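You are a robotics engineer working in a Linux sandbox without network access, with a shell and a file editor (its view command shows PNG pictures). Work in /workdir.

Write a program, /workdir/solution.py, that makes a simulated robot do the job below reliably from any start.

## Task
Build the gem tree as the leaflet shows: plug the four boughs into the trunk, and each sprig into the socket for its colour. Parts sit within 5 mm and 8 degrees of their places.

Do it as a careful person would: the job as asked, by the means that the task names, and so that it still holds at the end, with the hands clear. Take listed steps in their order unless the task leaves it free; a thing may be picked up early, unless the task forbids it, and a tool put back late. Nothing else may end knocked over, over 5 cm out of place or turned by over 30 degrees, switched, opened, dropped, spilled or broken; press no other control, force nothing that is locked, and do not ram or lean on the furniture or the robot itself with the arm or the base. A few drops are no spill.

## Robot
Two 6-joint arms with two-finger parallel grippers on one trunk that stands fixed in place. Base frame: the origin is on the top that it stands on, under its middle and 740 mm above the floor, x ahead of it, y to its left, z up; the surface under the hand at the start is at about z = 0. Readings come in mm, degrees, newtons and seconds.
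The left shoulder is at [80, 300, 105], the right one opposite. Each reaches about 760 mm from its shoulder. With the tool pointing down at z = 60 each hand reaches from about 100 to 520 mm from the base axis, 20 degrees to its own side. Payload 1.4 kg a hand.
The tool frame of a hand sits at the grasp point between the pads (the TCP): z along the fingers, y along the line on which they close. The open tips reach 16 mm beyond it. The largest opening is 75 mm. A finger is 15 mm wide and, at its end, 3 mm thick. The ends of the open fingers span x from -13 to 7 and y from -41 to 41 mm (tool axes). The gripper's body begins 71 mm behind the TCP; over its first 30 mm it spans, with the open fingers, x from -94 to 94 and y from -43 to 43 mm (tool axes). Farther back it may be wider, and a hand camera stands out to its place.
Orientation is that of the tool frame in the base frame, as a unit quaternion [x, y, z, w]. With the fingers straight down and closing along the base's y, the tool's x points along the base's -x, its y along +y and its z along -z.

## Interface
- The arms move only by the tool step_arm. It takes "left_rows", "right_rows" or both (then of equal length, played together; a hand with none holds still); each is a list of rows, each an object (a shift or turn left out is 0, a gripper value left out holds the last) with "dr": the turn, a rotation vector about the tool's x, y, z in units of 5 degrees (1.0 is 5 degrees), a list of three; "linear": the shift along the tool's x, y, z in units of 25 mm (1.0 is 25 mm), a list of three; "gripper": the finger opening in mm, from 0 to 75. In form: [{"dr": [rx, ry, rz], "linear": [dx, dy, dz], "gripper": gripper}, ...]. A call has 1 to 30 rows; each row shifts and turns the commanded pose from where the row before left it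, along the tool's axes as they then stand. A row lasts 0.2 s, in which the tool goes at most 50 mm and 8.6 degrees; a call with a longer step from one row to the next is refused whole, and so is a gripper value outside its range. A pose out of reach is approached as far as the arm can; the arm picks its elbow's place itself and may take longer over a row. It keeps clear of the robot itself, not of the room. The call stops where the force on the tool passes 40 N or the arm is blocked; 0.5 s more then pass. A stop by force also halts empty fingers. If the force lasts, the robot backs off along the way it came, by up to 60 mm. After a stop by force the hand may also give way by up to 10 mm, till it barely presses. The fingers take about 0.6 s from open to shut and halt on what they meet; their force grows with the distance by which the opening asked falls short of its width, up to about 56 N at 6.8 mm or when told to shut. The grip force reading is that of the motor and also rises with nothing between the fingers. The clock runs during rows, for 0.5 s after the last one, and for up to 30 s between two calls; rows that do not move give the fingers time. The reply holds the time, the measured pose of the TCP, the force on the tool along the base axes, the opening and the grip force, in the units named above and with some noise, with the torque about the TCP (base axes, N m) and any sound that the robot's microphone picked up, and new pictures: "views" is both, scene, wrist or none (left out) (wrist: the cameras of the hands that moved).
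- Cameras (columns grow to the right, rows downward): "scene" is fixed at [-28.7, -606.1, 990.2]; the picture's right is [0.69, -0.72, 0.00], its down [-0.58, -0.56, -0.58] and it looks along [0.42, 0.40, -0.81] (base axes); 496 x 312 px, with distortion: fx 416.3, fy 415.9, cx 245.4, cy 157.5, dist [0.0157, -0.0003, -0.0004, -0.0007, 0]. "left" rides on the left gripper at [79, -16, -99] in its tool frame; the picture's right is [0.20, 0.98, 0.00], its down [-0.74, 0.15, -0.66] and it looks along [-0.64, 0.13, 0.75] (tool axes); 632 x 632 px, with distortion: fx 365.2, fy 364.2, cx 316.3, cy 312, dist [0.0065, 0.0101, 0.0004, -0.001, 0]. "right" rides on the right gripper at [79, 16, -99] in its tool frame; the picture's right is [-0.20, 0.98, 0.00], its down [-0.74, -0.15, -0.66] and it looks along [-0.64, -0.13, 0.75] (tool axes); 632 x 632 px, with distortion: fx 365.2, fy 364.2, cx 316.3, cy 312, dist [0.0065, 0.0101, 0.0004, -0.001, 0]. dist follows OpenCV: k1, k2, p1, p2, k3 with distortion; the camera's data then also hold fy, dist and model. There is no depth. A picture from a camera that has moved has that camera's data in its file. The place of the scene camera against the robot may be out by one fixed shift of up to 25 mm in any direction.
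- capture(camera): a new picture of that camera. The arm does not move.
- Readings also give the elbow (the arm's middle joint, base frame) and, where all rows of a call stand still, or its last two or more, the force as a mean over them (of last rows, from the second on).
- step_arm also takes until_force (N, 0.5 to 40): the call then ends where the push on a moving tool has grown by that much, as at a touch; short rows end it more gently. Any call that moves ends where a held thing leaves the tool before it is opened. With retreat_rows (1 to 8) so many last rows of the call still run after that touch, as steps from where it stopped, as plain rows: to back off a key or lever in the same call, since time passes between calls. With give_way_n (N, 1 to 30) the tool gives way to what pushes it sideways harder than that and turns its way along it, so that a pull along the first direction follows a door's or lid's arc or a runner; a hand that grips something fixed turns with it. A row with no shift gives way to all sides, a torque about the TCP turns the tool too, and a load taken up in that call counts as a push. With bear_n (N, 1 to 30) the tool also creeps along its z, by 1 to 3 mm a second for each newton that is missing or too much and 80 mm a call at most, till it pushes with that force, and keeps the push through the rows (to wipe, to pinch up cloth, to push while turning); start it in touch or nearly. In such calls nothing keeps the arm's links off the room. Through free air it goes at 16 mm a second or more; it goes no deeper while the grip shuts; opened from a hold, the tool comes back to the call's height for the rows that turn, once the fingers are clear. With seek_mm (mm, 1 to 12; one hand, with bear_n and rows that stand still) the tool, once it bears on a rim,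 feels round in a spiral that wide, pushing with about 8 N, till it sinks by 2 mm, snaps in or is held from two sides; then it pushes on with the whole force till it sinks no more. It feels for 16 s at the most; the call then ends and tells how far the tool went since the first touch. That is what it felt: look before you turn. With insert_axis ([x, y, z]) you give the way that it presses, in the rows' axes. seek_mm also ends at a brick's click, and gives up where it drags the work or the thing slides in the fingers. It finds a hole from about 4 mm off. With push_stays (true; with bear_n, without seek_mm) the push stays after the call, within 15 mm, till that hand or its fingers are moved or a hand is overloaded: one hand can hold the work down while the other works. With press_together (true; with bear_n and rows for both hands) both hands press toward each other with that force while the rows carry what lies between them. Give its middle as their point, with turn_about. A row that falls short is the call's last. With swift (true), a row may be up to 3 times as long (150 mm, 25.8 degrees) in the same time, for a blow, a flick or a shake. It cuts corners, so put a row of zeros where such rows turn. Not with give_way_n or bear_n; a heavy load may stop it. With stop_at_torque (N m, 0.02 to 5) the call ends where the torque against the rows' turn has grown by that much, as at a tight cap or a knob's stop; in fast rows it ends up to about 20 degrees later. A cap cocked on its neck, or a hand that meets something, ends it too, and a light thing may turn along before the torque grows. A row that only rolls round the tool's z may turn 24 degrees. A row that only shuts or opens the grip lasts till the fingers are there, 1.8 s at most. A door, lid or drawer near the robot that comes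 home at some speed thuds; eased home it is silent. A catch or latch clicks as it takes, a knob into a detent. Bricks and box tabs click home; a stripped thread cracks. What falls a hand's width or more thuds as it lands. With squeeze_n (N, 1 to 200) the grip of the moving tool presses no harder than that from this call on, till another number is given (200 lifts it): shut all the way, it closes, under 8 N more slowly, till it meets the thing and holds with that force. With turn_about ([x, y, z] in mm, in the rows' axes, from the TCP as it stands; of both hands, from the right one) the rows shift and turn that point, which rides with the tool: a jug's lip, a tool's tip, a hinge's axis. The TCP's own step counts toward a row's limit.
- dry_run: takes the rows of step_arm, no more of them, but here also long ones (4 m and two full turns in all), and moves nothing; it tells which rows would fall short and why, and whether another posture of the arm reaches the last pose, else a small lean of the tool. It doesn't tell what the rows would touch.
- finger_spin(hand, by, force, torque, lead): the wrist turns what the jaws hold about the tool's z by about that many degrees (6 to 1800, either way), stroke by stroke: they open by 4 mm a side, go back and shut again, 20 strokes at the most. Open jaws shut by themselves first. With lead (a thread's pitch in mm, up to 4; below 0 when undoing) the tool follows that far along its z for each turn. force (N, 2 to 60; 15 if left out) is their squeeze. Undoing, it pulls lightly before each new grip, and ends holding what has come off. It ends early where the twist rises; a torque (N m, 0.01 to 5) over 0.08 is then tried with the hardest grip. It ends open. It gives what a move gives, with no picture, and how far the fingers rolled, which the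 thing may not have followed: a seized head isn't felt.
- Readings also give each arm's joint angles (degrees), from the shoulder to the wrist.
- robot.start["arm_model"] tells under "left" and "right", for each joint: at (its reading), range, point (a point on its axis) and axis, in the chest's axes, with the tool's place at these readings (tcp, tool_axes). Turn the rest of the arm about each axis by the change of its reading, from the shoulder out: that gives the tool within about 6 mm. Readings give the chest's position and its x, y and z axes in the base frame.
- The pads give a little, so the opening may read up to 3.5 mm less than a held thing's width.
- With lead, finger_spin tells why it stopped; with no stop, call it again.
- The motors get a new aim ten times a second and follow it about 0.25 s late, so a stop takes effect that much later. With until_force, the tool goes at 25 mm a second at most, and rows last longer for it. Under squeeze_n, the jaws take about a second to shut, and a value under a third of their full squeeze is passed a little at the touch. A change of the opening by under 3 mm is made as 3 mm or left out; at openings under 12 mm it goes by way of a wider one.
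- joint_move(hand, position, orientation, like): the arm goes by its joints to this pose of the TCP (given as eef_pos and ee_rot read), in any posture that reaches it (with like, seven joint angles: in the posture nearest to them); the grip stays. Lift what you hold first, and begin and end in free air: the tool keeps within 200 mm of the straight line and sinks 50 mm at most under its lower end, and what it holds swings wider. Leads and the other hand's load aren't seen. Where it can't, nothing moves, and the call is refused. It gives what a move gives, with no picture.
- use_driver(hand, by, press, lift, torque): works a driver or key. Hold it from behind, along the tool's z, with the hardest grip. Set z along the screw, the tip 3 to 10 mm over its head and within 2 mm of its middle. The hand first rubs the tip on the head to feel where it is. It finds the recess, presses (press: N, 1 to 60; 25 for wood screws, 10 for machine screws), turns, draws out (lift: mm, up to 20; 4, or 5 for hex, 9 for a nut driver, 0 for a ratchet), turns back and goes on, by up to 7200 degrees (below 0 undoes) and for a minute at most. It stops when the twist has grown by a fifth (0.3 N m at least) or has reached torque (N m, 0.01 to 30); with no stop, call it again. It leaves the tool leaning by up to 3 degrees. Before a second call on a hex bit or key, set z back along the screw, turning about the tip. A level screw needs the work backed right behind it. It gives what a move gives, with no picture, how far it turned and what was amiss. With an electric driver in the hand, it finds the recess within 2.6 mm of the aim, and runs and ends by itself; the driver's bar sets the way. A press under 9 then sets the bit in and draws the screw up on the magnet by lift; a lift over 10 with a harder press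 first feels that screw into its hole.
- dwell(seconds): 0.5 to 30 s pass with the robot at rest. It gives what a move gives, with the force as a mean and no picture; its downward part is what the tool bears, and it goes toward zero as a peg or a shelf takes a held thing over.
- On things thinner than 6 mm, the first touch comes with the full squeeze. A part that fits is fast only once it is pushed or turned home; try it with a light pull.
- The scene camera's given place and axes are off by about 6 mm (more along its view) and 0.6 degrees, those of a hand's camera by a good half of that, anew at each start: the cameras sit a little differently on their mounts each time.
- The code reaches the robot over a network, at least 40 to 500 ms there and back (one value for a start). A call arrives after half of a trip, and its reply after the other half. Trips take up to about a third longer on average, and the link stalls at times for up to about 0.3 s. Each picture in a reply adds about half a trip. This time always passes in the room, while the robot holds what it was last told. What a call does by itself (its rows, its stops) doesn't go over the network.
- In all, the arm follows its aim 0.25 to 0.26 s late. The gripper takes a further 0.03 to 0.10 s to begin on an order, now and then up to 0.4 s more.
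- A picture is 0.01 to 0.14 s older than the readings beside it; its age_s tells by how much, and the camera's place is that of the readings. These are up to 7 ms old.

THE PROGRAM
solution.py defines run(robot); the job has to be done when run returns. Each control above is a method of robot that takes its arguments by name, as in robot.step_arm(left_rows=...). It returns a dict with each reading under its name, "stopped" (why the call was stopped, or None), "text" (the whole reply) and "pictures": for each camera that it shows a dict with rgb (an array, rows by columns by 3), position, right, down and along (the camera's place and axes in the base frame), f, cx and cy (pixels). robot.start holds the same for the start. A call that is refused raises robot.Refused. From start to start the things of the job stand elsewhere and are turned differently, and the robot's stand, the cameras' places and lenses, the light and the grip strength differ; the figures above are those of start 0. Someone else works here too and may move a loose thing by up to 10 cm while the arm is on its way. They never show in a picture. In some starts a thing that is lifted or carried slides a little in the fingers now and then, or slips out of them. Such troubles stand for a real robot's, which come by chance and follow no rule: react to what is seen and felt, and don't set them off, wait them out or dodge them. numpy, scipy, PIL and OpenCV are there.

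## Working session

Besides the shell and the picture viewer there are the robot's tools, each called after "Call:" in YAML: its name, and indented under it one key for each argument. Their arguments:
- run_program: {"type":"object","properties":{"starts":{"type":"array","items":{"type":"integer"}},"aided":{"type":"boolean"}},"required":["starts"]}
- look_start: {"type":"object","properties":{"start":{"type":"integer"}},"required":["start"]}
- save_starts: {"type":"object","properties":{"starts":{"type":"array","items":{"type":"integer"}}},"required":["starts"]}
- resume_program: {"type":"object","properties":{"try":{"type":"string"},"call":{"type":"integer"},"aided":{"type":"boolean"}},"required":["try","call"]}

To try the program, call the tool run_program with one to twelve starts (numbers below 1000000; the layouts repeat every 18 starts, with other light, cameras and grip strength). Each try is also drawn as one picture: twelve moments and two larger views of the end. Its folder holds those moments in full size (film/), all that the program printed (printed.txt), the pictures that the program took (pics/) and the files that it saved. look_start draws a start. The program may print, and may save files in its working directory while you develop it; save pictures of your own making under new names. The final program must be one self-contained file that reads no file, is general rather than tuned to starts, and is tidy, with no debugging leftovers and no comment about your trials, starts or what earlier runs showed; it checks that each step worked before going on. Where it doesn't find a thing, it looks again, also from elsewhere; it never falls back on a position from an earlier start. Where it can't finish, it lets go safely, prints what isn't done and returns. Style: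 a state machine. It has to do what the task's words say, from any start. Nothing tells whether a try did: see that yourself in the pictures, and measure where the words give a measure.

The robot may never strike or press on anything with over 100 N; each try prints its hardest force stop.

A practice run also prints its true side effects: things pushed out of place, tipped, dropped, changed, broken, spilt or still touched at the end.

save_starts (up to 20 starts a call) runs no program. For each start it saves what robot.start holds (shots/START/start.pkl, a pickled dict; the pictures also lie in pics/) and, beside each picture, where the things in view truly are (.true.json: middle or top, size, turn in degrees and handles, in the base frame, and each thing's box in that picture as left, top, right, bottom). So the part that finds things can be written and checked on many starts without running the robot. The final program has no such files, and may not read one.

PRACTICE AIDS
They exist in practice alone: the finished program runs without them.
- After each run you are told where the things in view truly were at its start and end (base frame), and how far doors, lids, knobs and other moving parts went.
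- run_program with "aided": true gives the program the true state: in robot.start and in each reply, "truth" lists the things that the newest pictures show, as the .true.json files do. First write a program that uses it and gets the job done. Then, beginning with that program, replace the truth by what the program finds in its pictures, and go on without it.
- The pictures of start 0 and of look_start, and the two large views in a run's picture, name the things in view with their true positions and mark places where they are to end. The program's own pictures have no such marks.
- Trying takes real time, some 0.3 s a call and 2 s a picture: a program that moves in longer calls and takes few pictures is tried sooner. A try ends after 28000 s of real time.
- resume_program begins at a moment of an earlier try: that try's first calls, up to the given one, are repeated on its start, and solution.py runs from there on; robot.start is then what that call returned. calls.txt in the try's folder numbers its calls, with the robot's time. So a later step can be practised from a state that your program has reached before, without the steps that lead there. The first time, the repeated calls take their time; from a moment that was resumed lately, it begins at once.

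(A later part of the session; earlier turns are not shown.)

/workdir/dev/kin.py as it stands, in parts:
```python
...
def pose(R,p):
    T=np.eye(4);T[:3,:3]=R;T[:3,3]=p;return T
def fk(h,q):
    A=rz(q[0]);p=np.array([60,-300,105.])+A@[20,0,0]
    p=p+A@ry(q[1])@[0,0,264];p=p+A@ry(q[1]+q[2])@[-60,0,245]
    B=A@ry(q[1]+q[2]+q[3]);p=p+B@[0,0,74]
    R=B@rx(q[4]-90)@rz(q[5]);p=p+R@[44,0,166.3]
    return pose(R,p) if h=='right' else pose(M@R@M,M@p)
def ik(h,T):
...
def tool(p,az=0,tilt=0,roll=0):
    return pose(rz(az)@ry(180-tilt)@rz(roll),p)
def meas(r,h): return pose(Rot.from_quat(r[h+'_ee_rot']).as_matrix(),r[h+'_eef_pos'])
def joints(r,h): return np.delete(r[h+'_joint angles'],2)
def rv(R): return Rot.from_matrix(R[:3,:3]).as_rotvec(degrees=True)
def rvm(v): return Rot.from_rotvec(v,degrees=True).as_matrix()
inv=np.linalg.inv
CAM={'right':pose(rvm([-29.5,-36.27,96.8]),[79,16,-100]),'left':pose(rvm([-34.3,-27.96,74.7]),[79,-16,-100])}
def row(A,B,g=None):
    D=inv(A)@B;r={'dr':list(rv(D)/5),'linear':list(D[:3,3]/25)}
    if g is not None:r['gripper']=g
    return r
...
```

```bash
cd /workdir; ls runs/003_start12 runs/003_start12/*/; cut -c1-900 runs/003_start12/printed.txt | head -90; head -5 runs/003_start12/calls.txt
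```

```text
runs/003_start12:
calls.txt
film
film.png
pics
printed.txt
solution.py

runs/003_start12/film/:
00_0s.png
01_6s.png
02_11s.png
03_11s.png
04_17s.png
05_22s.png
06_28s.png
07_33s.png
08_39s.png
09_39s.png
10_47s.png
11_47s.png

runs/003_start12/pics/:
000_left.json
000_left.png
000_right.json
000_right.png
000_scene.json
000_scene.png
065_right.json
065_right.png
0.0 None [ 398.  -295.1  123.8] [-0.34  0.69  0.  ] [ 0.3 -1.  -0.3] [ 0.5 25.5 73.7 81.5 89.6  0.5] fk err [ 0.14 -0.4  -0.2 ]
0.8 None [ 398.  -294.8  123.8] [-0.34  0.69 -0.11] [-0.2 -0.3 -0.2] [ 0.6 25.5 73.7 81.5 89.6  0.5] fk err [ 0.13 -0.11 -0.2 ]
1.6 None [ 398.  -294.8  123.8] [-0.34  0.69 -0.11] [-0.2  0.   0. ] [ 0.6 25.5 73.7 81.5 89.6  0.5] fk err [ 0.13 -0.11 -0.2 ]
2.4 None [ 398.  -294.8  123.8] [-0.34  0.69 -0.11] [ 0.2 -0.3  1. ] [ 0.6 25.5 73.7 81.5 89.6  0.5] fk err [ 0.13 -0.11 -0.2 ]
t: 2.4
left_eef_pos: [396.8, 294.9, 120.8]
left_ee_rot: [0.001, 1.0, -0.003, -0.002]
left_force: [1.3, 0.8, -0.5]
left_mean force: [0.24, -0.2, -0.18]
left_wrist_torque: [0.04, -0.02, -0.01]
left_opening: 75.2
left_finger_force: 0.1
left_joint angles: [0.6, 24.8, 0.0, 75.4, 80.2, 89.6, 0.5]
left_elbow: [190.9, 299.0, 345.0]
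right_eef_pos: [398.0, -294.8, 123.8]
right_ee_rot: [-0.001, 1.0, 0.003, -0.006]
right_force: [0.2, -0.3, 1.0]
right_mean force: [0.01, 0.14, 0.11]
right_wrist_torque: [-0.03, -0.02, 0.0]
right_opening: 75.2
right_finger_force: 0.1
right_joint angles: [0.6, 25.5, 0.0, 73.7, 81.5, 89.6, 0.5]
right_elbow: [194.1, -299.1, 343.0]
right joints allow a turn about the tool's z of: [120.0, -120.0]
chest position: [0.1, -0.1, 105.0]
chest axes: [[1.0, 0.0, 0.0], [0.0, 1.0, 0.0], [0.0, 0.0, 1.0]]
-25 3.2 None [ 396.9 -295.3  149.2] [-0.34  0.23  0.  ] [-2.7 -0.4 -1. ] [ 0.5 25.5 67.8 86.9 89.6  0.5] fk err [-0.06 -0.22 -0.26]
-25 4.0 None [ 398.  -295.6  151. ] [-0.34 -0.11  0.  ] [-2.   0.7 -1.4] [ 0.5 25.6 67.1 87.2 89.6  0.5] fk err [0.02 0.09 0.11]
25 4.8 None [ 398.4 -294.4  126.1] [-0.46  0.8  -0.23] [ 1.8 -1.   0.8] [ 0.7 25.7 73.  82.2 89.6  0.5] fk err [-0.47  0.07 -0.54]
25 5.6 None [ 397.7 -294.9   99.1] [-0.34  1.15 -0.11] [ 1.9 -0.2  0.9] [ 0.6 25.8 79.  76.5 89.6  0.5] fk err [-0.07 -0.02 -0.22]
-2.5 6.3 None [ 397.2 -295.2   99.3] [-0.46  1.26 -0.11] [0.3 0.2 0. ] [ 0.6 25.7 79.  76.6 89.6  0.5] fk err [0.02 0.28 0.22]
-2.5 7.2 None [ 396.6 -294.8  100.1] [-0.34  1.49 -0.11] [-0.1  0.2 -0.4] [ 0.6 25.8 78.8 76.9 89.6  0.5] fk err [ 0.21 -0.13 -0.17]
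-2.5 7.9 None [ 397.  -295.1  102.1] [-0.34  1.38 -0.11] [ 0.5  0.4 -1.5] [ 0.6 25.7 78.4 77.3 89.6  0.5] fk err [-0.17  0.17  0.14]
-2.5 8.7 None [ 397.1 -295.5  104.8] [-0.34  1.38  0.  ] [-0.5  0.4  0.3] [ 0.5 25.7 77.8 77.8 89.6  0.5] fk err [ 0.16 -0.01 -0.  ]
-2.5 9.5 None [ 397.6 -295.2  108.5] [-0.34  1.26  0.  ] [-0.3  0.2 -0.2] [ 0.5 25.7 76.9 78.6 89.6  0.5] fk err [ 0.03 -0.31  0.18]
-1.0 10.3 None [ 397.7 -295.2  108.6] [-0.46  1.26  0.  ] [-0.8 -0.6  0.1] [ 0.5 25.7 76.9 78.6 89.6  0.5] fk err [-0.07 -0.31  0.08]
-1.0 11.1 None [ 397.8 -294.8  110.8] [-0.46  1.26 -0.11] [-0.3  0.  -0.8] [ 0.6 25.7 76.4 79.1 89.6  0.5] fk err [-0.24 -0.12  0.08]
-1.0 11.9 None [ 398.  -295.   112.3] [-0.46  1.15 -0.11] [-1.   0.2 -0.1] [ 0.6 25.7 76.  79.4 89.6  0.5] fk err [-0.08  0.08  0.25]
1.0 12.7 None [ 398.3 -295.2  112.2] [-0.34  0.92 -0.11] [-0.5  0.1 -1.1] [ 0.5 25.7 76.  79.3 89.6  0.5] fk err [ 0.05 -0.3   0.27]
1.0 13.5 None [ 398.5 -295.4  112.2] [-0.34  0.92  0.  ] [-1.3 -0.7 -0.3] [ 0.5 25.7 76.  79.3 89.6  0.5] fk err [-0.15 -0.1   0.27]
1.0 14.3 None [ 398.5 -295.1  112.2] [-0.34  0.92 -0.11] [0.5 0.1 0.1] [ 0.6 25.7 76.  79.3 89.6  0.5] fk err [-0.16  0.19  0.27]
1.0 15.1 None [ 398.6 -294.8  112.3] [-0.34  0.92 -0.11] [ 0.8 -0.6  0.7] [ 0.6 25.7 76.  79.2 89.6  0.5] fk err [ 0.16 -0.11  0.08]
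1.0 15.9 None [ 398.2 -294.5  110.7] [-0.34  1.15 -0.23] [1.2 0.1 0.7] [ 0.7 25.7 76.4 79.  89.6  0.5] fk err [-0.23  0.17  0.09]
1.0 16.7 None [ 398.  -294.8  109.6] [-0.34  1.15 -0.11] [ 1.2  0.8 -0.4] [ 0.6 25.7 76.6 78.8 89.6  0.5] fk err [ 0.01 -0.12  0.31]
1.0 17.5 None [ 397.9 -294.8  109.6] [-0.34  1.15 -0.11] [1.4 0.7 0.5] [ 0.6 25.7 76.6 78.8 89.6  0.5] fk err [ 0.11 -0.12  0.31]
1.0 18.3 None [ 397.9 -294.8  109.6] [-0.34  1.15 -0.11] [0.3 0.3 1.7] [ 0.6 25.7 76.6 78.8 89.6  0.5] fk err [ 0.11 -0.12  0.31]
1.0 19.1 None [ 398.  -294.2  108.6] [-0.34  1.15 -0.23] [ 0.6 -1.1  0.3] [ 0.7 25.7 76.9 78.5 89.6  0.5] fk err [ 0.03 -0.12 -0.01]
1.0 19.9 None [ 398.2 -293.8  108.4] [-0.34  1.15 -0.23] [-0.1  0.5  0.2] [ 0.8 25.7 76.9 78.5 89.6  0.6] fk err [-0.18  0.14  0.19]
1.0 20.7 None [ 398.1 -293.3  108.9] [-0.34  1.15 -0.11] [1.3 1.1 0.4] [ 0.8 25.7 76.9 78.5 89.6  0.7] fk err [-0.08 -0.28 -0.31]
1.0 21.5 None [ 398.5 -292.8  108.8] [-0.34  1.03 -0.11] [ 0.4 -0.1 -0.1] [ 0.9 25.7 76.9 78.4 89.6  0.8] fk err [-0.08 -0.11 -0.29]
1.0 22.3 None [ 398.5 -292.2  108.6] [-0.34  1.03 -0.11] [ 1.1 -0.2  0.6] [ 1.  25.7 76.9 78.4 89.6  0.9] fk err [-0.09 -0.04 -0.09]
1.0 23.1 None [ 398.4 -291.   108.6] [-0.34  1.03 -0.11] [ 1.5 -0.3  1.6] [ 1.2 25.7 76.9 78.4 89.6  1.1] fk err [-0.02  0.09 -0.09]
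1.0 23.8 None [ 398.1 -289.8  108.6] [-0.34  1.03 -0.11] [-0.3  0.1 -0.1] [ 1.4 25.7 76.9 78.4 89.6  1.3] fk err [ 0.24  0.23 -0.09]
-1.0 24.6 None [ 398.  -290.   108.5] [-0.34  1.03 -0.11] [ 0.8 -0.1 -0.2] [ 1.3 25.7 76.9 78.4 89.6  1.3] fk err [ 0.36 -0.16  0.01]
-1.0 25.4 None [ 398.  -290.3  108.5] [-0.34  1.03  0.  ] [0.3 0.  0.1] [ 1.3 25.7 76.9 78.4 89.6  1.3] fk err [0.36 0.14 0.01]
-1.0 26.2 None [ 398.2 -290.8  108.6] [-0.46  1.03  0.11] [-0.5  0.5 -0.1] [ 1.2 25.7 76.9 78.5 89.6  1.2] fk err [-0.24 -0.04 -0.01]
-1.0 27.0 None [ 398.5 -291.2  108.5] [-0.34  1.03  0.11] [ 0.4 -0.3  0.6] [ 1.1 25.7 76.9 78.4 89.6  1.2] fk err [-0.11 -0.22  0.01]
-1.0 27.8 None [ 398.  -292.2  108.6] [-0.34  1.03  0.11] [ 1.5 -0.4  0.1] [ 1.  25.7 76.9 78.4 89.6  1.1] fk err [ 0.41  0.11 -0.09]
-1.0 28.6 None [ 398.  -292.2  108.6] [-0.34  1.03  0.11] [0.4 0.  1.2] [ 1.  25.7 76.9 78.4 89.6  1.1] fk err [ 0.41  0.11 -0.09]
-1.0 29.4 None [ 398.1 -292.5  108.4] [-0.34  1.03  0.  ] [0.9 0.2 0.9] [ 0.9 25.7 77.  78.4 89.6  0.9] fk err [-0.09 -0.34 -0.25]
-1.0 30.2 None [ 398.2 -292.6  108.4] [-0.34  1.03  0.  ] [1.1 0.  0.1] [ 0.9 25.7 77.  78.4 89.6  0.9] fk err [-0.19 -0.24 -0.25]
1.0 31.0 None [ 397.6 -293.5  108.2] [-0.34  1.15  0.  ] [2.  0.1 0.8] [ 0.8 25.6 77.1 78.4 89.6  0.8] fk err [ 0.01 -0.01  0.15]
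1.0 31.8 None [ 396.1 -293.5  106.6] [-0.46  1.38  0.  ] [ 1.6 -0.2 -0.2] [ 0.8 25.6 77.6 78.2 89.6  0.8] fk err [ 0.29 -0.03 -0.19]
1.0 32.6 None [ 394.7 -293.5  106.9] [-0.34  1.49  0.  ] [1.2 0.1 1. ] [ 0.8 25.3 77.9 78.3 89.6  0.8] fk err [ 0.02 -0.05  0.19]
1.0 33.4 None [ 394.3 -293.4  106.4] [-0.34  1.49  0.  ] [1.8 0.9 0.2] [ 0.8 25.2 78.2 78.1 89.6  0.8] fk err [ 0.01 -0.16  0.01]
1.0 34.2 None [ 393.5 -294.   106.1] [-0.34  1.49  0.  ] [ 1.  -0.1 -0.3] [ 0.7 25.  78.6 77.9 89.6  0.7] fk err [-0.01 -0.23 -0.19]
1.0 35.0 None [ 392.2 -294.1  106.5] [-0.34  1.49  0.  ] [ 1.2 -0.1  0.8] [ 0.7 24.6 79.  77.9 89.6  0.7] fk err [-0.38 -0.15  0.19]
1.0 35.8 None [ 392.1 -294.1  106.5] [-0.34  1.49  0.  ] [1.4 1.1 1. ] [ 0.7 24.6 79.  77.9 89.6  0.7] fk err [-0.28 -0.15  0.19]
1.0 36.5 None [ 390.7 -294.3  106.1] [-0.34  1.49  0.  ] [1.2 1.  0. ] [ 0.7 24.4 79.5 77.7 89.6  0.7] fk err [-0.14  0.04 -0.26]
-1.0 37.3 None [ 390.6 -294.4  106. ] [-0.34  1.49  0.  ] [1.5 0.4 0. ] [ 0.7 24.4 79.5 77.7 89.6  0.7] fk err [-0.04  0.14 -0.16]
-1.0 38.1 None [ 390.4 -294.4  106. ] [-0.34  1.6   0.  ] [0.4 0.  0.3] [ 0.7 24.4 79.5 77.7 89.6  0.7] fk err [ 0.16  0.14 -0.16]
-1.0 38.9 None [ 390.3 -294.4  105.9] [-0.34  1.6   0.  ] [-0.4  0.3 -0.5] [ 0.7 24.4 79.5 77.7 89.6  0.7] fk err [ 0.26  0.14 -0.06]
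-1.0 39.7 None [ 391.3 -294.4  106.8] [-0.46  1.38  0.  ] [-0.9 -0.5 -1. ] [ 0.7 24.4 79.3 77.7 89.6  0.7] fk err [ 0.1   0.15 -0.26]
-1.0 40.5 None [ 391.4 -294.4  106.9] [-0.46  1.38  0.  ] [-0.6  0.2 -0.4] [ 0.7 24.4 79.3 77.7 89.6  0.7] fk err [-0.    0.15 -0.36]
-1.0 41.3 None [ 393.6 -294.3  108.7] [-0.46  0.8   0.  ] [-1.5  1.  -0.2] [ 0.7 24.4 78.7 77.7 89.6  0.7] fk err [ 0.29  0.08 -0.03]
-1.0 42.1 None [ 394.5 -294.4  109.3] [-0.34  0.57  0.  ] [-0.8  0.6 -0.4] [ 0.7 24.4 78.5 77.7 89.6  0.7] fk err [0.21 0.19 0.09]
-1.0 42.9 None [ 395.8 -294.3  110.1] [-0.34  0.46 -0.11] [-2.2  0.  -1. ] [ 0.7 24.6 78.1 77.8 89.6  0.6] fk err [ 0.16  0.03 -0.29]
46.5 None [ 396.7 -294.6  110.1] [-0.34  0.34  0.  ] [-1.9  0.4 -0.8] [ 0.6 24.6 78.  77.8 89.6  0.6] fk err [-0.32 -0.26  0.07]
right hand would fall short: row 1 (row 1: joint 4 at its end (1 is at the shoulder); short by 159.0 mm and 0.0 degrees; no clear posture reaches the last pose from here)
/workdir/runs/003_start12 ['.link', 'solution.py', 'printed.txt', 'pics'] True 2 ['Refused', '__class__', '__copy__', '__deepcopy__', '__delattr__', '__dict__', '__dir__', '__doc__', '__eq__', '__firstlineno__', '__format__', '__ge__', '__getattr__', '__getattribute__', '__getstate__', '__gt__', '__hash__', '__init__', '__init_subclass__', '__le__', '__lt__', '__module__', '__ne__', '__new__', '__reduce__', '__reduce_ex__', '__repr__', '__setattr__', '__sizeof__', '__static_attributes__', '__str__', '__subclasshook__', '__weakref__', '_answer', '_n', 'start']
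taken dict_keys(['stopped', 'text', 'taken', 'truth', 'pictures'])
[{'name': 'copper trunk on its stone', 'centre': [401.0, 10.0, 100.0], 'size': [177.0, 139.0, 200.0], 'yaw': -91.0, 'tilt': 0, 'foot_top_z': [0.0, 200.0]}, {'name': 'long copper bough', 'centre': [247.0, -283.0, 36.0], 'size': [111.0, 74.0, 66.0], 'yaw': -93.0, 'tilt': 3, 'foot_top_z': [0.0, 72.0]}, {'name': 'long copper bough', 'centre': [410.0, -290.0, 36.0], 'size': [111.0, 74.0, 66.0], 'yaw': -93.0, 'tilt': 3, 'foot_top_z': [0.0, 72.0]}, {'name': 'short copper bough', 'centre': [328.0, -289.0, 37.0], 'size': [94.0, 72.0, 68.0], 'yaw': 87.0, 'tilt': 3, 'foot_top_z': [0.0, 74.0]}, {'name': 'short copper bough', 'centre': [492.0, -296.0, 37.0], 'size': [94.0, 72.0, 68.0], 'yaw': 87.0, 'tilt': 3, 'foot_top_z': [0.0, 74.0]}, {'name': 'yellow citrine sprig', 'centre': [291.0, 259.0, 36.0], 'size': [42.0, 42.0, 62.0], 'yaw': -87.0, 'tilt': 0, 'foot_top_z': [5.0, 67.0]}, {'name': 'purple ame
1 0.8 s step_arm
2 1.6 s step_arm
3 2.4 s step_arm
4 3.2 s step_arm
5 4.0 s step_arm
```

```bash
cd /workdir; cat >> dev/kin.py <<'E'
def aim(h,at,dist,az,tilt,roll=0,px=(316,200)):
    R=tool([0,0,0],az,tilt,roll)
    ray=np.array([(px[0]-316)/365,(px[1]-312)/365,1]);ray*=dist/np.linalg.norm(ray)
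    loc=(CAM[h]@np.r_[ray,1])[:3]
    R[:3,3]=np.array(at)-R[:3,:3]@loc
    return R
import pickle
class Arm:
    def __init__(s,robot,h):
        s.robot=robot;s.h=h;s.r=robot.start;s.cmd=meas(s.r,h);s.cmd=pose(tool([0,0,0])[:3,:3],s.cmd[:3,3]);s.g=75;s.n=0
    def play(s,poses,**kw):
        rows=[];A=s.cmd
        for B in poses: rows.append(row(A,B,s.g));A=B
        for i in range(0,len(rows),30):
            s.r=s.robot.step_arm(**{s.h+'_rows':rows[i:i+30]},**kw)
            if s.r['stopped']: print('STOP',s.r['stopped']);s.cmd=meas(s.r,s.h);return s.r
        s.cmd=A;return s.r
    def movej(s,T,speed=35):
        a,b=ik(s.h,s.cmd),ik(s.h,T)
        if b is None: print('unreachable',T[:3,3]);return None
        if a is None: a=joints(s.r,s.h)
        n=1
        while True:
            P=[fk(s.h,a+(b-a)*(k/n)) for k in range(n+1)]
            if all(np.linalg.norm(P[k+1][:3,3]-P[k][:3,3])<speed and np.linalg.norm(rv(inv(P[k])@P[k+1]))<6 for k in range(n)):break
            n+=1
        return s.play(P[1:])
    def movel(s,T,speed=20,**kw):
        A=s.cmd;w=rv(inv(A)@T);n=int(max(np.linalg.norm(T[:3,3]-A[:3,3])/speed,np.linalg.norm(w)/5))+1
        return s.play([pose(A[:3,:3]@rvm(w*k/n),A[:3,3]+(T[:3,3]-A[:3,3])*k/n) for k in range(1,n+1)],**kw)
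    def snap(s,tag='',cam=None):
        r=s.robot.step_arm(**{s.h+'_rows':[{},{}]},views='wrist') if cam is None else s.robot.capture(camera=cam)
        if cam is None: s.r=r
        d={k:v for k,v in s.r.items() if k!='pictures'};d['pic']=r['pictures'][cam or s.h];d['cmd']=s.cmd;d['hand']=cam or s.h;d['tag']=tag;d['truth']=r.get('truth')
        Arm.count=getattr(Arm,'count',0)+1
        pickle.dump(d,open(f'shot{Arm.count:03d}.pkl','wb'))
        E=inv(s.cmd)@meas(s.r,s.h)
        print('shot',Arm.count,tag,s.h,round(s.r['t'],1),'err',E[:3,3],rv(E),'q',joints(s.r,s.h),'F',np.array(s.r[s.h+'_force']))
        return d
E
cat > dev/e2.py <<'E'
def run(robot):
    R=Arm(robot,'right');L=Arm(robot,'left')
    R.movel(tool([380,-295,200],0,25));L.movel(tool([380,295,200],0,25))
    R.movel(tool([380,-295,300],0,50));L.movel(tool([380,295,300],0,50))
    for at,d,az,t in (([560,150,150],330,-15,50),([600,260,230],200,0,55),([600,100,230],200,-20,55),([540,260,140],200,0,45),([540,100,140],220,-20,45),([300,260,40],300,0,35)):
        if L.movej(aim('left',at,d,az,t)): L.snap()
    L.movej(tool([380,295,330],0,55))
    for at,d,az,t in (([400,10,100],300,40,45),([400,10,150],220,40,55),([400,10,150],220,10,55),([400,10,150],220,70,55),([370,-290,40],300,0,35),([250,-283,40],180,0,20),([410,-290,40],180,0,20)):
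        if R.movej(aim('right',at,d,az,t)): R.snap()
    # the right gripper, seen by the left camera
    R.movej(tool([380,-120,300],0,50))
    L.movej(aim('left',[300,-120,350],330,-80,70));L.snap();R.snap(cam='scene')
    R.movej(tool([330,-120,350],70,80));L.snap();R.snap()
    R.movej(tool([330,-120,350],30,70,60));L.snap();R.snap()
    R.movej(tool([330,-120,350],30,70,-60));L.snap();R.snap()
    for g in (60,45,30,15,0):
        R.g=g;R.play([R.cmd]*4);R.snap(f'g{g}')
E
cat dev/kin.py dev/e2.py > solution.py
cat > dev/t.py <<'E'
from kin import *
for h,l in (('left',(([560,150,150],330,-15,50),([600,260,230],200,0,55),([600,100,230],200,-20,55),([540,260,140],200,0,45),([540,100,140],220,-20,45),([300,260,40],300,0,35),([300,-120,350],330,-80,70))),('right',(([400,10,100],300,40,45),([400,10,150],220,40,55),([400,10,150],220,10,55),([400,10,150],220,70,55),([370,-290,40],300,0,35),([250,-283,40],180,0,20),([410,-290,40],180,0,20)))):
    for a in l:
        T=aim(h,*a);print(h,T[:3,3],(T@CAM[h])[:3,3],ik(h,T))
for T in (tool([380,-120,300],0,50),tool([330,-120,350],70,80),tool([330,-120,350],30,70,60),tool([330,-120,350],30,70,-60)):print(ik('right',T))
E
cd dev; python3 t.py
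```

```text
left [375.57 188.   239.59] [248.39 205.52 243.35] [ 21.44 -18.12 105.29  43.01  94.93   4.15]
left [531.89 259.62 277.06] [404.67 243.62 269.7 ] [ 6.38  9.94 73.87 41.36 95.23  3.67]
left [535.87 122.94 277.06] [410.84 151.42 269.7 ] [20.52 18.22 63.37 43.41 90.43  0.3 ]
left [481.1  259.62 198.17] [354.53 243.62 213.02] [ 6.88  3.16 93.59 38.46 94.86  4.88]
left [466.53 124.59 205.47] [342.12 152.85 220.32] [24.15  7.65 87.   40.42 92.93  2.94]
left [167.11 251.43 159.57] [ 45.04 235.43 196.18] [ 45.48 -51.66 127.35  78.16 114.14  39.79]
left [253.14  82.22 369.9 ] [216.38 198.59 329.86] [ 25.02 -20.96  86.45  56.89  39.69 -26.02]
right [278.1  -80.74 194.44] [ 170.86 -149.84  209.29] [ 47.14 -21.56 115.01  41.77  95.05   5.07]
right [331.42 -44.65 200.85] [ 223.68 -114.17  193.49] [ 44.63 -15.47 115.73  24.82  93.79   2.66]
right [313.29  -3.04 200.85] [185.21  -9.37 193.49] [ 62.59  -1.56 100.94  39.68 130.59  36.87]
right [367.93 -71.61 200.85] [ 309.38 -185.7   193.49] [ 24.69  -5.87 105.79  34.95  54.38 -30.11]
right [ 237.   -281.16  159.35] [ 114.93 -265.16  195.95] [  9.1  -43.19 127.45  61.08  95.2    7.47]
right [ 234.83 -284.09  103.05] [ 126.39 -268.09  169.99] [  5.7  -31.26 132.01  59.35  91.95   5.36]
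right [ 394.83 -291.09  103.05] [ 286.39 -275.09  169.99] [  1.6    5.01 104.24  50.77  90.55   1.5 ]
[ 39.18  -0.82  74.62  63.47 118.94  27.65]
[  8.74 -22.78 103.36  29.56  30.29 -17.57]
[ 24.38 -30.72 105.81  35.    84.72  58.07]
[ 48.62 -28.84 104.75  35.1  107.46 -53.43]
```

```bash
cd /workdir; sed -i 's/(\[300,260,40\],300,0,35)/([340,260,40],250,0,30)/' dev/e2.py; cat dev/kin.py dev/e2.py > solution.py
cat > dev/sheet.py <<'E'
import sys,pickle,glob,cv2,numpy as np
d=sys.argv[1];ids=eval(sys.argv[2]);cols=int(sys.argv[3]) if len(sys.argv)>3 else 3;sz=int(sys.argv[4]) if len(sys.argv)>4 else 632
ims=[]
for i in ids:
    s=pickle.load(open(f'{d}/shot{i:03d}.pkl','rb'));im=s['pic']['rgb'][:,:,::-1]
    if s['hand']!='scene': im=im[::-1,::-1]
    im=cv2.resize(np.ascontiguousarray(im),(sz,sz),interpolation=cv2.INTER_AREA if sz<632 else cv2.INTER_CUBIC);cv2.putText(im,f"{i} {s['tag']}",(5,20),0,0.6,(0,255,255),2);ims.append(im)
while len(ims)%cols: ims.append(ims[0]*0)
cv2.imwrite('/workdir/v/a.png',np.vstack([np.hstack(ims[i:i+cols]) for i in range(0,len(ims),cols)]))
E
```

```text
(no output)
```

Call:
run_program:
  starts: [12]

```text
start 12: the program ran to its end; ended at 85 s after 54 calls; force stops 0; side effects: none; picture: runs/004_start12/film.png
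truly, at the start (base frame, mm): copper trunk on its stone middle [401.0, 10.0, 100.0], turned -91.0 degrees; long copper bough middle [247.0, -283.0, 36.0], turned -93.0 degrees; long copper bough middle [410.0, -290.0, 36.0], turned -93.0 degrees; short copper bough middle [328.0, -289.0, 37.0], turned 87.0 degrees; short copper bough middle [492.0, -296.0, 37.0], turned 87.0 degrees; yellow citrine sprig middle [291.0, 259.0, 36.0], turned -87.0 degrees; purple amethyst sprig middle [169.0, 252.0, 36.0], turned -87.0 degrees; green aventurine sprig middle [352.0, 263.0, 36.0], turned -87.0 degrees; green aventurine sprig middle [234.0, 196.0, 36.0], turned -87.0 degrees; purple amethyst sprig middle [409.0, 327.0, 36.0], turned -87.0 degrees; green aventurine sprig middle [227.0, 316.0, 36.0], turned -87.0 degrees; green aventurine sprig middle [295.0, 200.0, 36.0], turned -87.0 degrees; red garnet sprig middle [413.0, 267.0, 36.0], turned -87.0 degrees; orange carnelian sprig middle [173.0, 192.0, 36.0], turned -87.0 degrees; orange carnelian sprig middle [348.0, 323.0, 36.0], turned -87.0 degrees; red garnet sprig middle [230.0, 256.0, 36.0], turned -87.0 degrees
truly, at the end (base frame, mm): copper trunk on its stone middle [401.0, 10.0, 100.0], turned -91.0 degrees; long copper bough middle [247.0, -283.0, 36.0], turned -93.0 degrees; long copper bough middle [410.0, -290.0, 36.0], turned -93.0 degrees; short copper bough middle [328.0, -289.0, 37.0], turned 87.0 degrees; short copper bough middle [492.0, -296.0, 37.0], turned 87.0 degrees; yellow citrine sprig middle [291.0, 259.0, 36.0], turned -87.0 degrees; purple amethyst sprig middle [169.0, 252.0, 36.0], turned -87.0 degrees; green aventurine sprig middle [352.0, 263.0, 36.0], turned -87.0 degrees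; green aventurine sprig middle [234.0, 196.0, 36.0], turned -87.0 degrees; purple amethyst sprig middle [409.0, 327.0, 36.0], turned -87.0 degrees; green aventurine sprig middle [227.0, 316.0, 36.0], turned -87.0 degrees; green aventurine sprig middle [295.0, 200.0, 36.0], turned -87.0 degrees; red garnet sprig middle [413.0, 267.0, 36.0], turned -87.0 degrees; orange carnelian sprig middle [173.0, 192.0, 36.0], turned -87.0 degrees; orange carnelian sprig middle [348.0, 323.0, 36.0], turned -87.0 degrees; red garnet sprig middle [230.0, 256.0, 36.0], turned -87.0 degrees
 q [ 15.9 -32.5 125.8  57.3  96.7  13.4] F [ 0.3 -1.1  1.4]
shot 7  right 28.4 err [-1.14 -2.56 -2.9 ] [-0.46  1.    0.74] q [ 46.  -21.  113.5  43.6  93.6   5. ] F [ 0.4 -0.4  1.4]
shot 8  right 30.5 err [-2.93  1.44 -4.44] [-0.32  0.15  0.81] q [ 44.7 -15.8 114.8  26.2  93.6   3.5] F [-0.4  0.6  1. ]
shot 9  right 33.4 err [-2.12 -2.76 -1.07] [-0.85  0.56  0.38] q [ 61.7  -2.3 101.   39.9 129.   36.4] F [-0.1 -1.6 -1.7]
shot 10  right 37.4 err [0.55 0.02 1.04] [-0.44  0.75  1.1 ] q [ 24.7  -4.9 104.6  36.3  54.4 -29.6] F [0.5 0.8 1.2]
shot 11  right 41.6 err [-6.51  1.16 -1.97] [-1.19  0.09 -0.35] q [  7.7 -41.9 125.9  61.3  93.2   6. ] F [1.4 0.2 1. ]
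shot 12  right 44.0 err [-1.15 -0.81 -4.11] [-0.11  0.3   0.02] q [  5.3 -31.  130.9  60.5  91.7   5. ] F [-0.1  0.6  0. ]
shot 13  right 46.7 err [ 4.82 -0.21 -1.17] [-0.  1. -0.] q [  1.5   4.8 104.5  51.7  90.4   1.4] F [-1.   0.5 -0.4]
shot 14  left 53.3 err [-1.22  5.37 -3.09] [-0.55 -0.39 -0.93] q [ 23.5 -20.5  85.9  57.   38.8 -25.6] F [0.  0.3 0.8]
shot 15  right 48.9 err [ 0.41 -0.6   6.35] [-0.05  1.48 -0.1 ] q [ 38.1   0.6  73.6  64.1 117.5  27.3] F [ 0.1 -1.3 -1.7]
shot 16  left 58.6 err [-1.05  5.06 -2.98] [-0.55 -0.39 -0.93] q [ 23.6 -20.5  86.   57.   38.8 -25.6] F [0.3 0.1 0.3]
shot 17  right 59.6 err [-0.05 -3.61 -0.29] [-0.06  0.23  1.52] q [  8.2 -21.6 102.2  30.5  29.8 -17. ] F [ 0.4 -0.6  1.2]
shot 18  left 64.1 err [-0.82  4.73 -2.74] [-0.55 -0.39 -0.93] q [ 23.6 -20.6  86.   57.   38.8 -25.6] F [0.6 1.4 0.1]
shot 19  right 65.1 err [-5.94  3.34  1.5 ] [-0.49  0.06  0.29] q [ 23.1 -29.8 104.6  34.9  83.2  57.9] F [-0.4 -0.9  0.1]
shot 20  left 71.0 err [-0.93  4.51 -2.71] [-0.48 -0.45 -0.98] q [ 23.6 -20.6  86.   57.   38.8 -25.6] F [0.5 0.8 0.1]
shot 21  right 72.0 err [ 2.54 -2.59  0.33] [-0.64 -0.35  1.13] q [ 46.9 -28.6 104.   35.9 105.2 -52.8] F [ 0.1  0.3 -0.2]
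shot 22 g60 right 74.7 err [ 2.49 -2.67  0.3 ] [-0.64 -0.35  1.13] q [ 46.9 -28.6 103.9  35.9 105.2 -52.8] F [ 0.  -0.2 -0.2]
shot 23 g45 right 77.4 err [ 2.14 -2.68  0.53] [-0.64 -0.35  1.13] q [ 46.9 -28.6 103.9  35.9 105.2 -52.9] F [ 0.1 -2.  -0.9]
shot 24 g30 right 80.0 err [ 2.01 -2.8   0.38] [-0.64 -0.35  1.13] q [ 46.9 -28.6 103.8  35.9 105.2 -52.9] F [ 0.5 -0.1 -1.5]
shot 25 g15 right 82.7 err [ 1.84 -2.93  0.36] [-0.64 -0.35  1.13] q [ 46.9 -28.6 103.8  35.9 105.2 -52.9] F [-0.3 -1.1  0. ]
shot 26 g0 right 85.4 err [ 1.68 -2.93  0.29] [-0.55 -0.48  1.08] q [ 47.  -28.6 103.8  35.9 105.2 -52.9] F [-0.2 -0.6 -0.9]
```

```bash
cd /workdir; python3 dev/sheet.py runs/004_start12 "range(1,7)"
```

```text
(no output)
```

View /workdir/v/a.png

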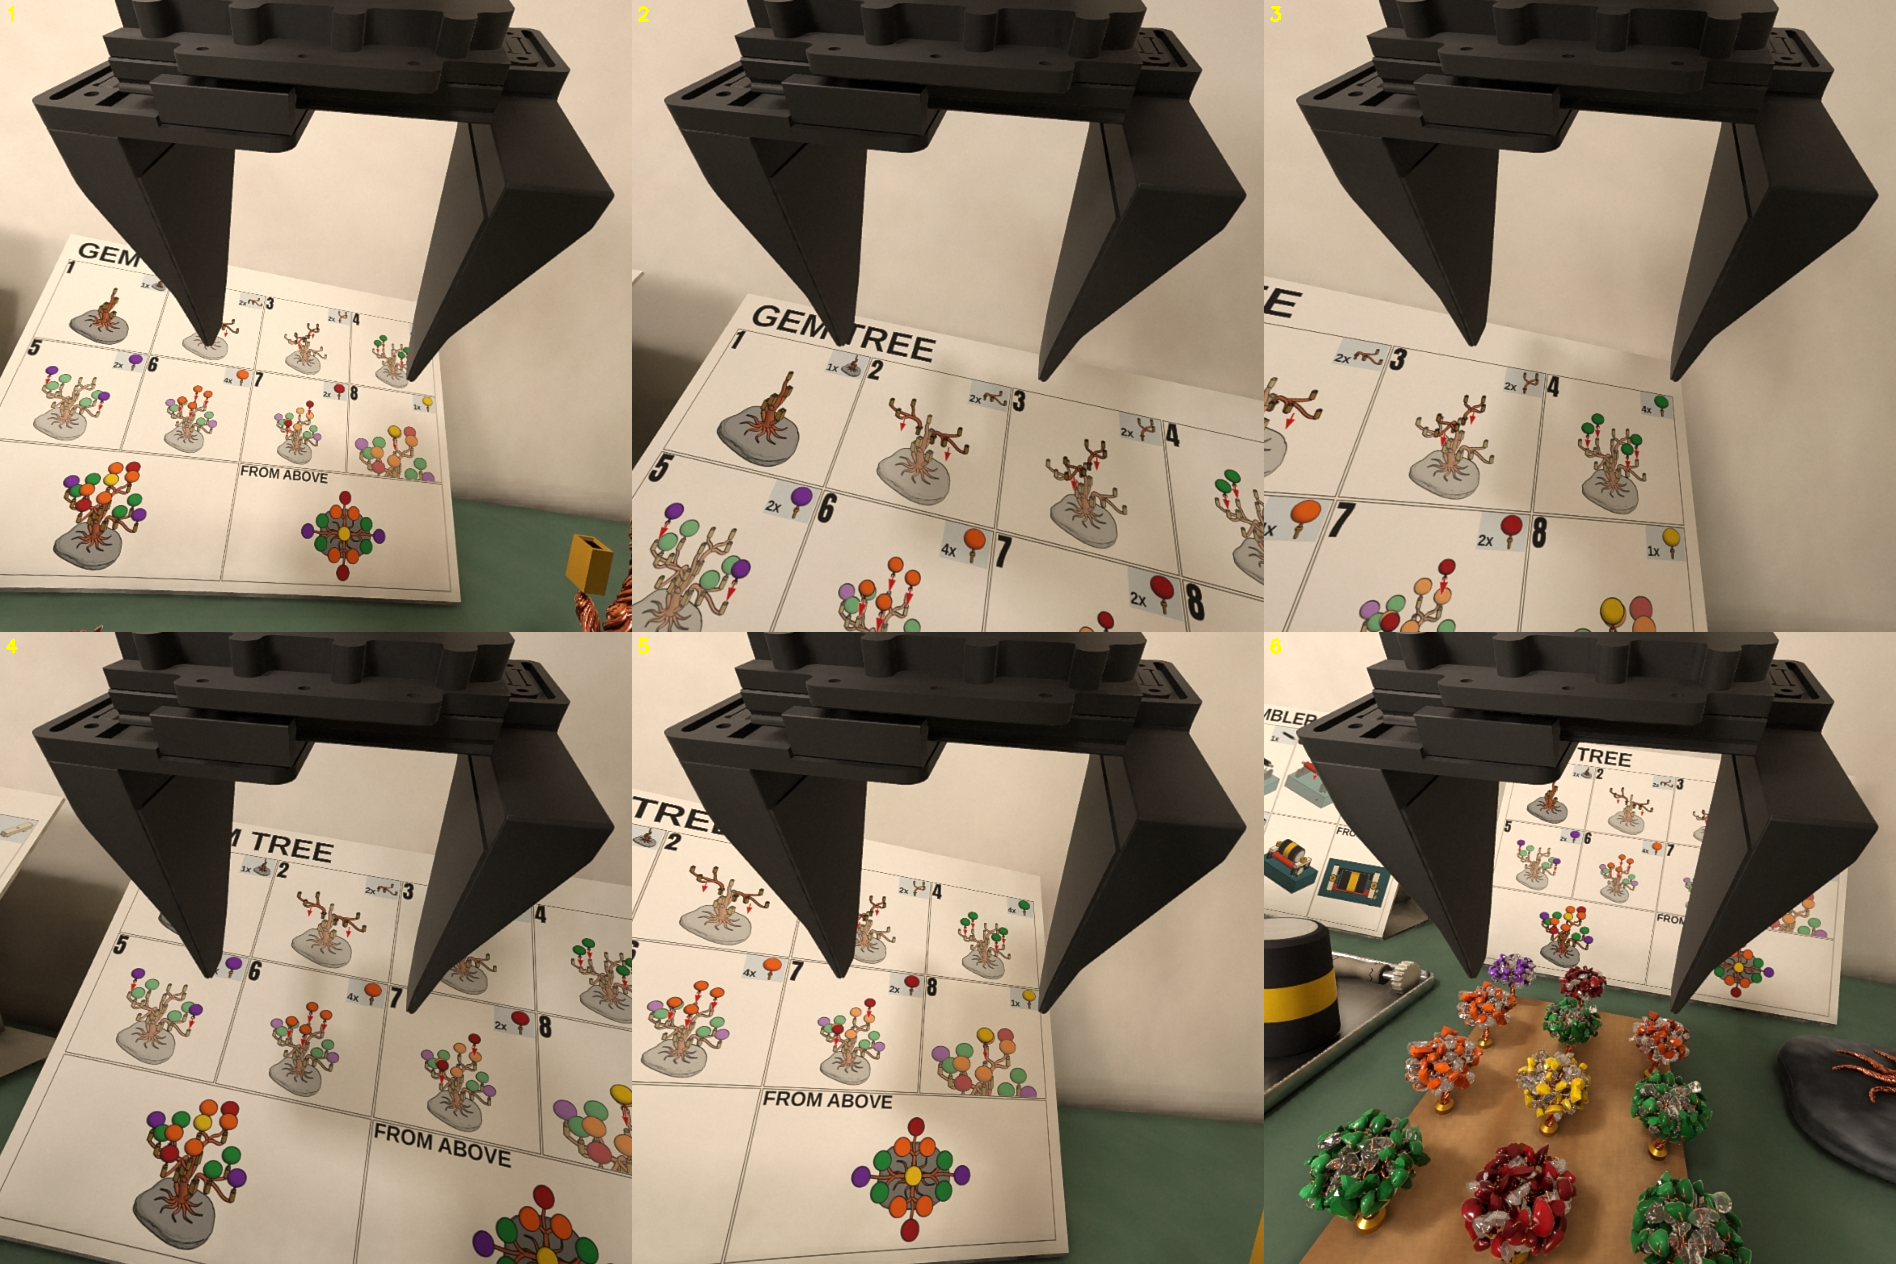

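```bash
cd /workdir; python3 dev/sheet.py runs/004_start12 "[7,8,9,10,11,12]"; cp v/a.png v/b.png;  python3 dev/sheet.py runs/004_start12 "[14,16,18,20,17,26]"
```

```text
(no output)
```

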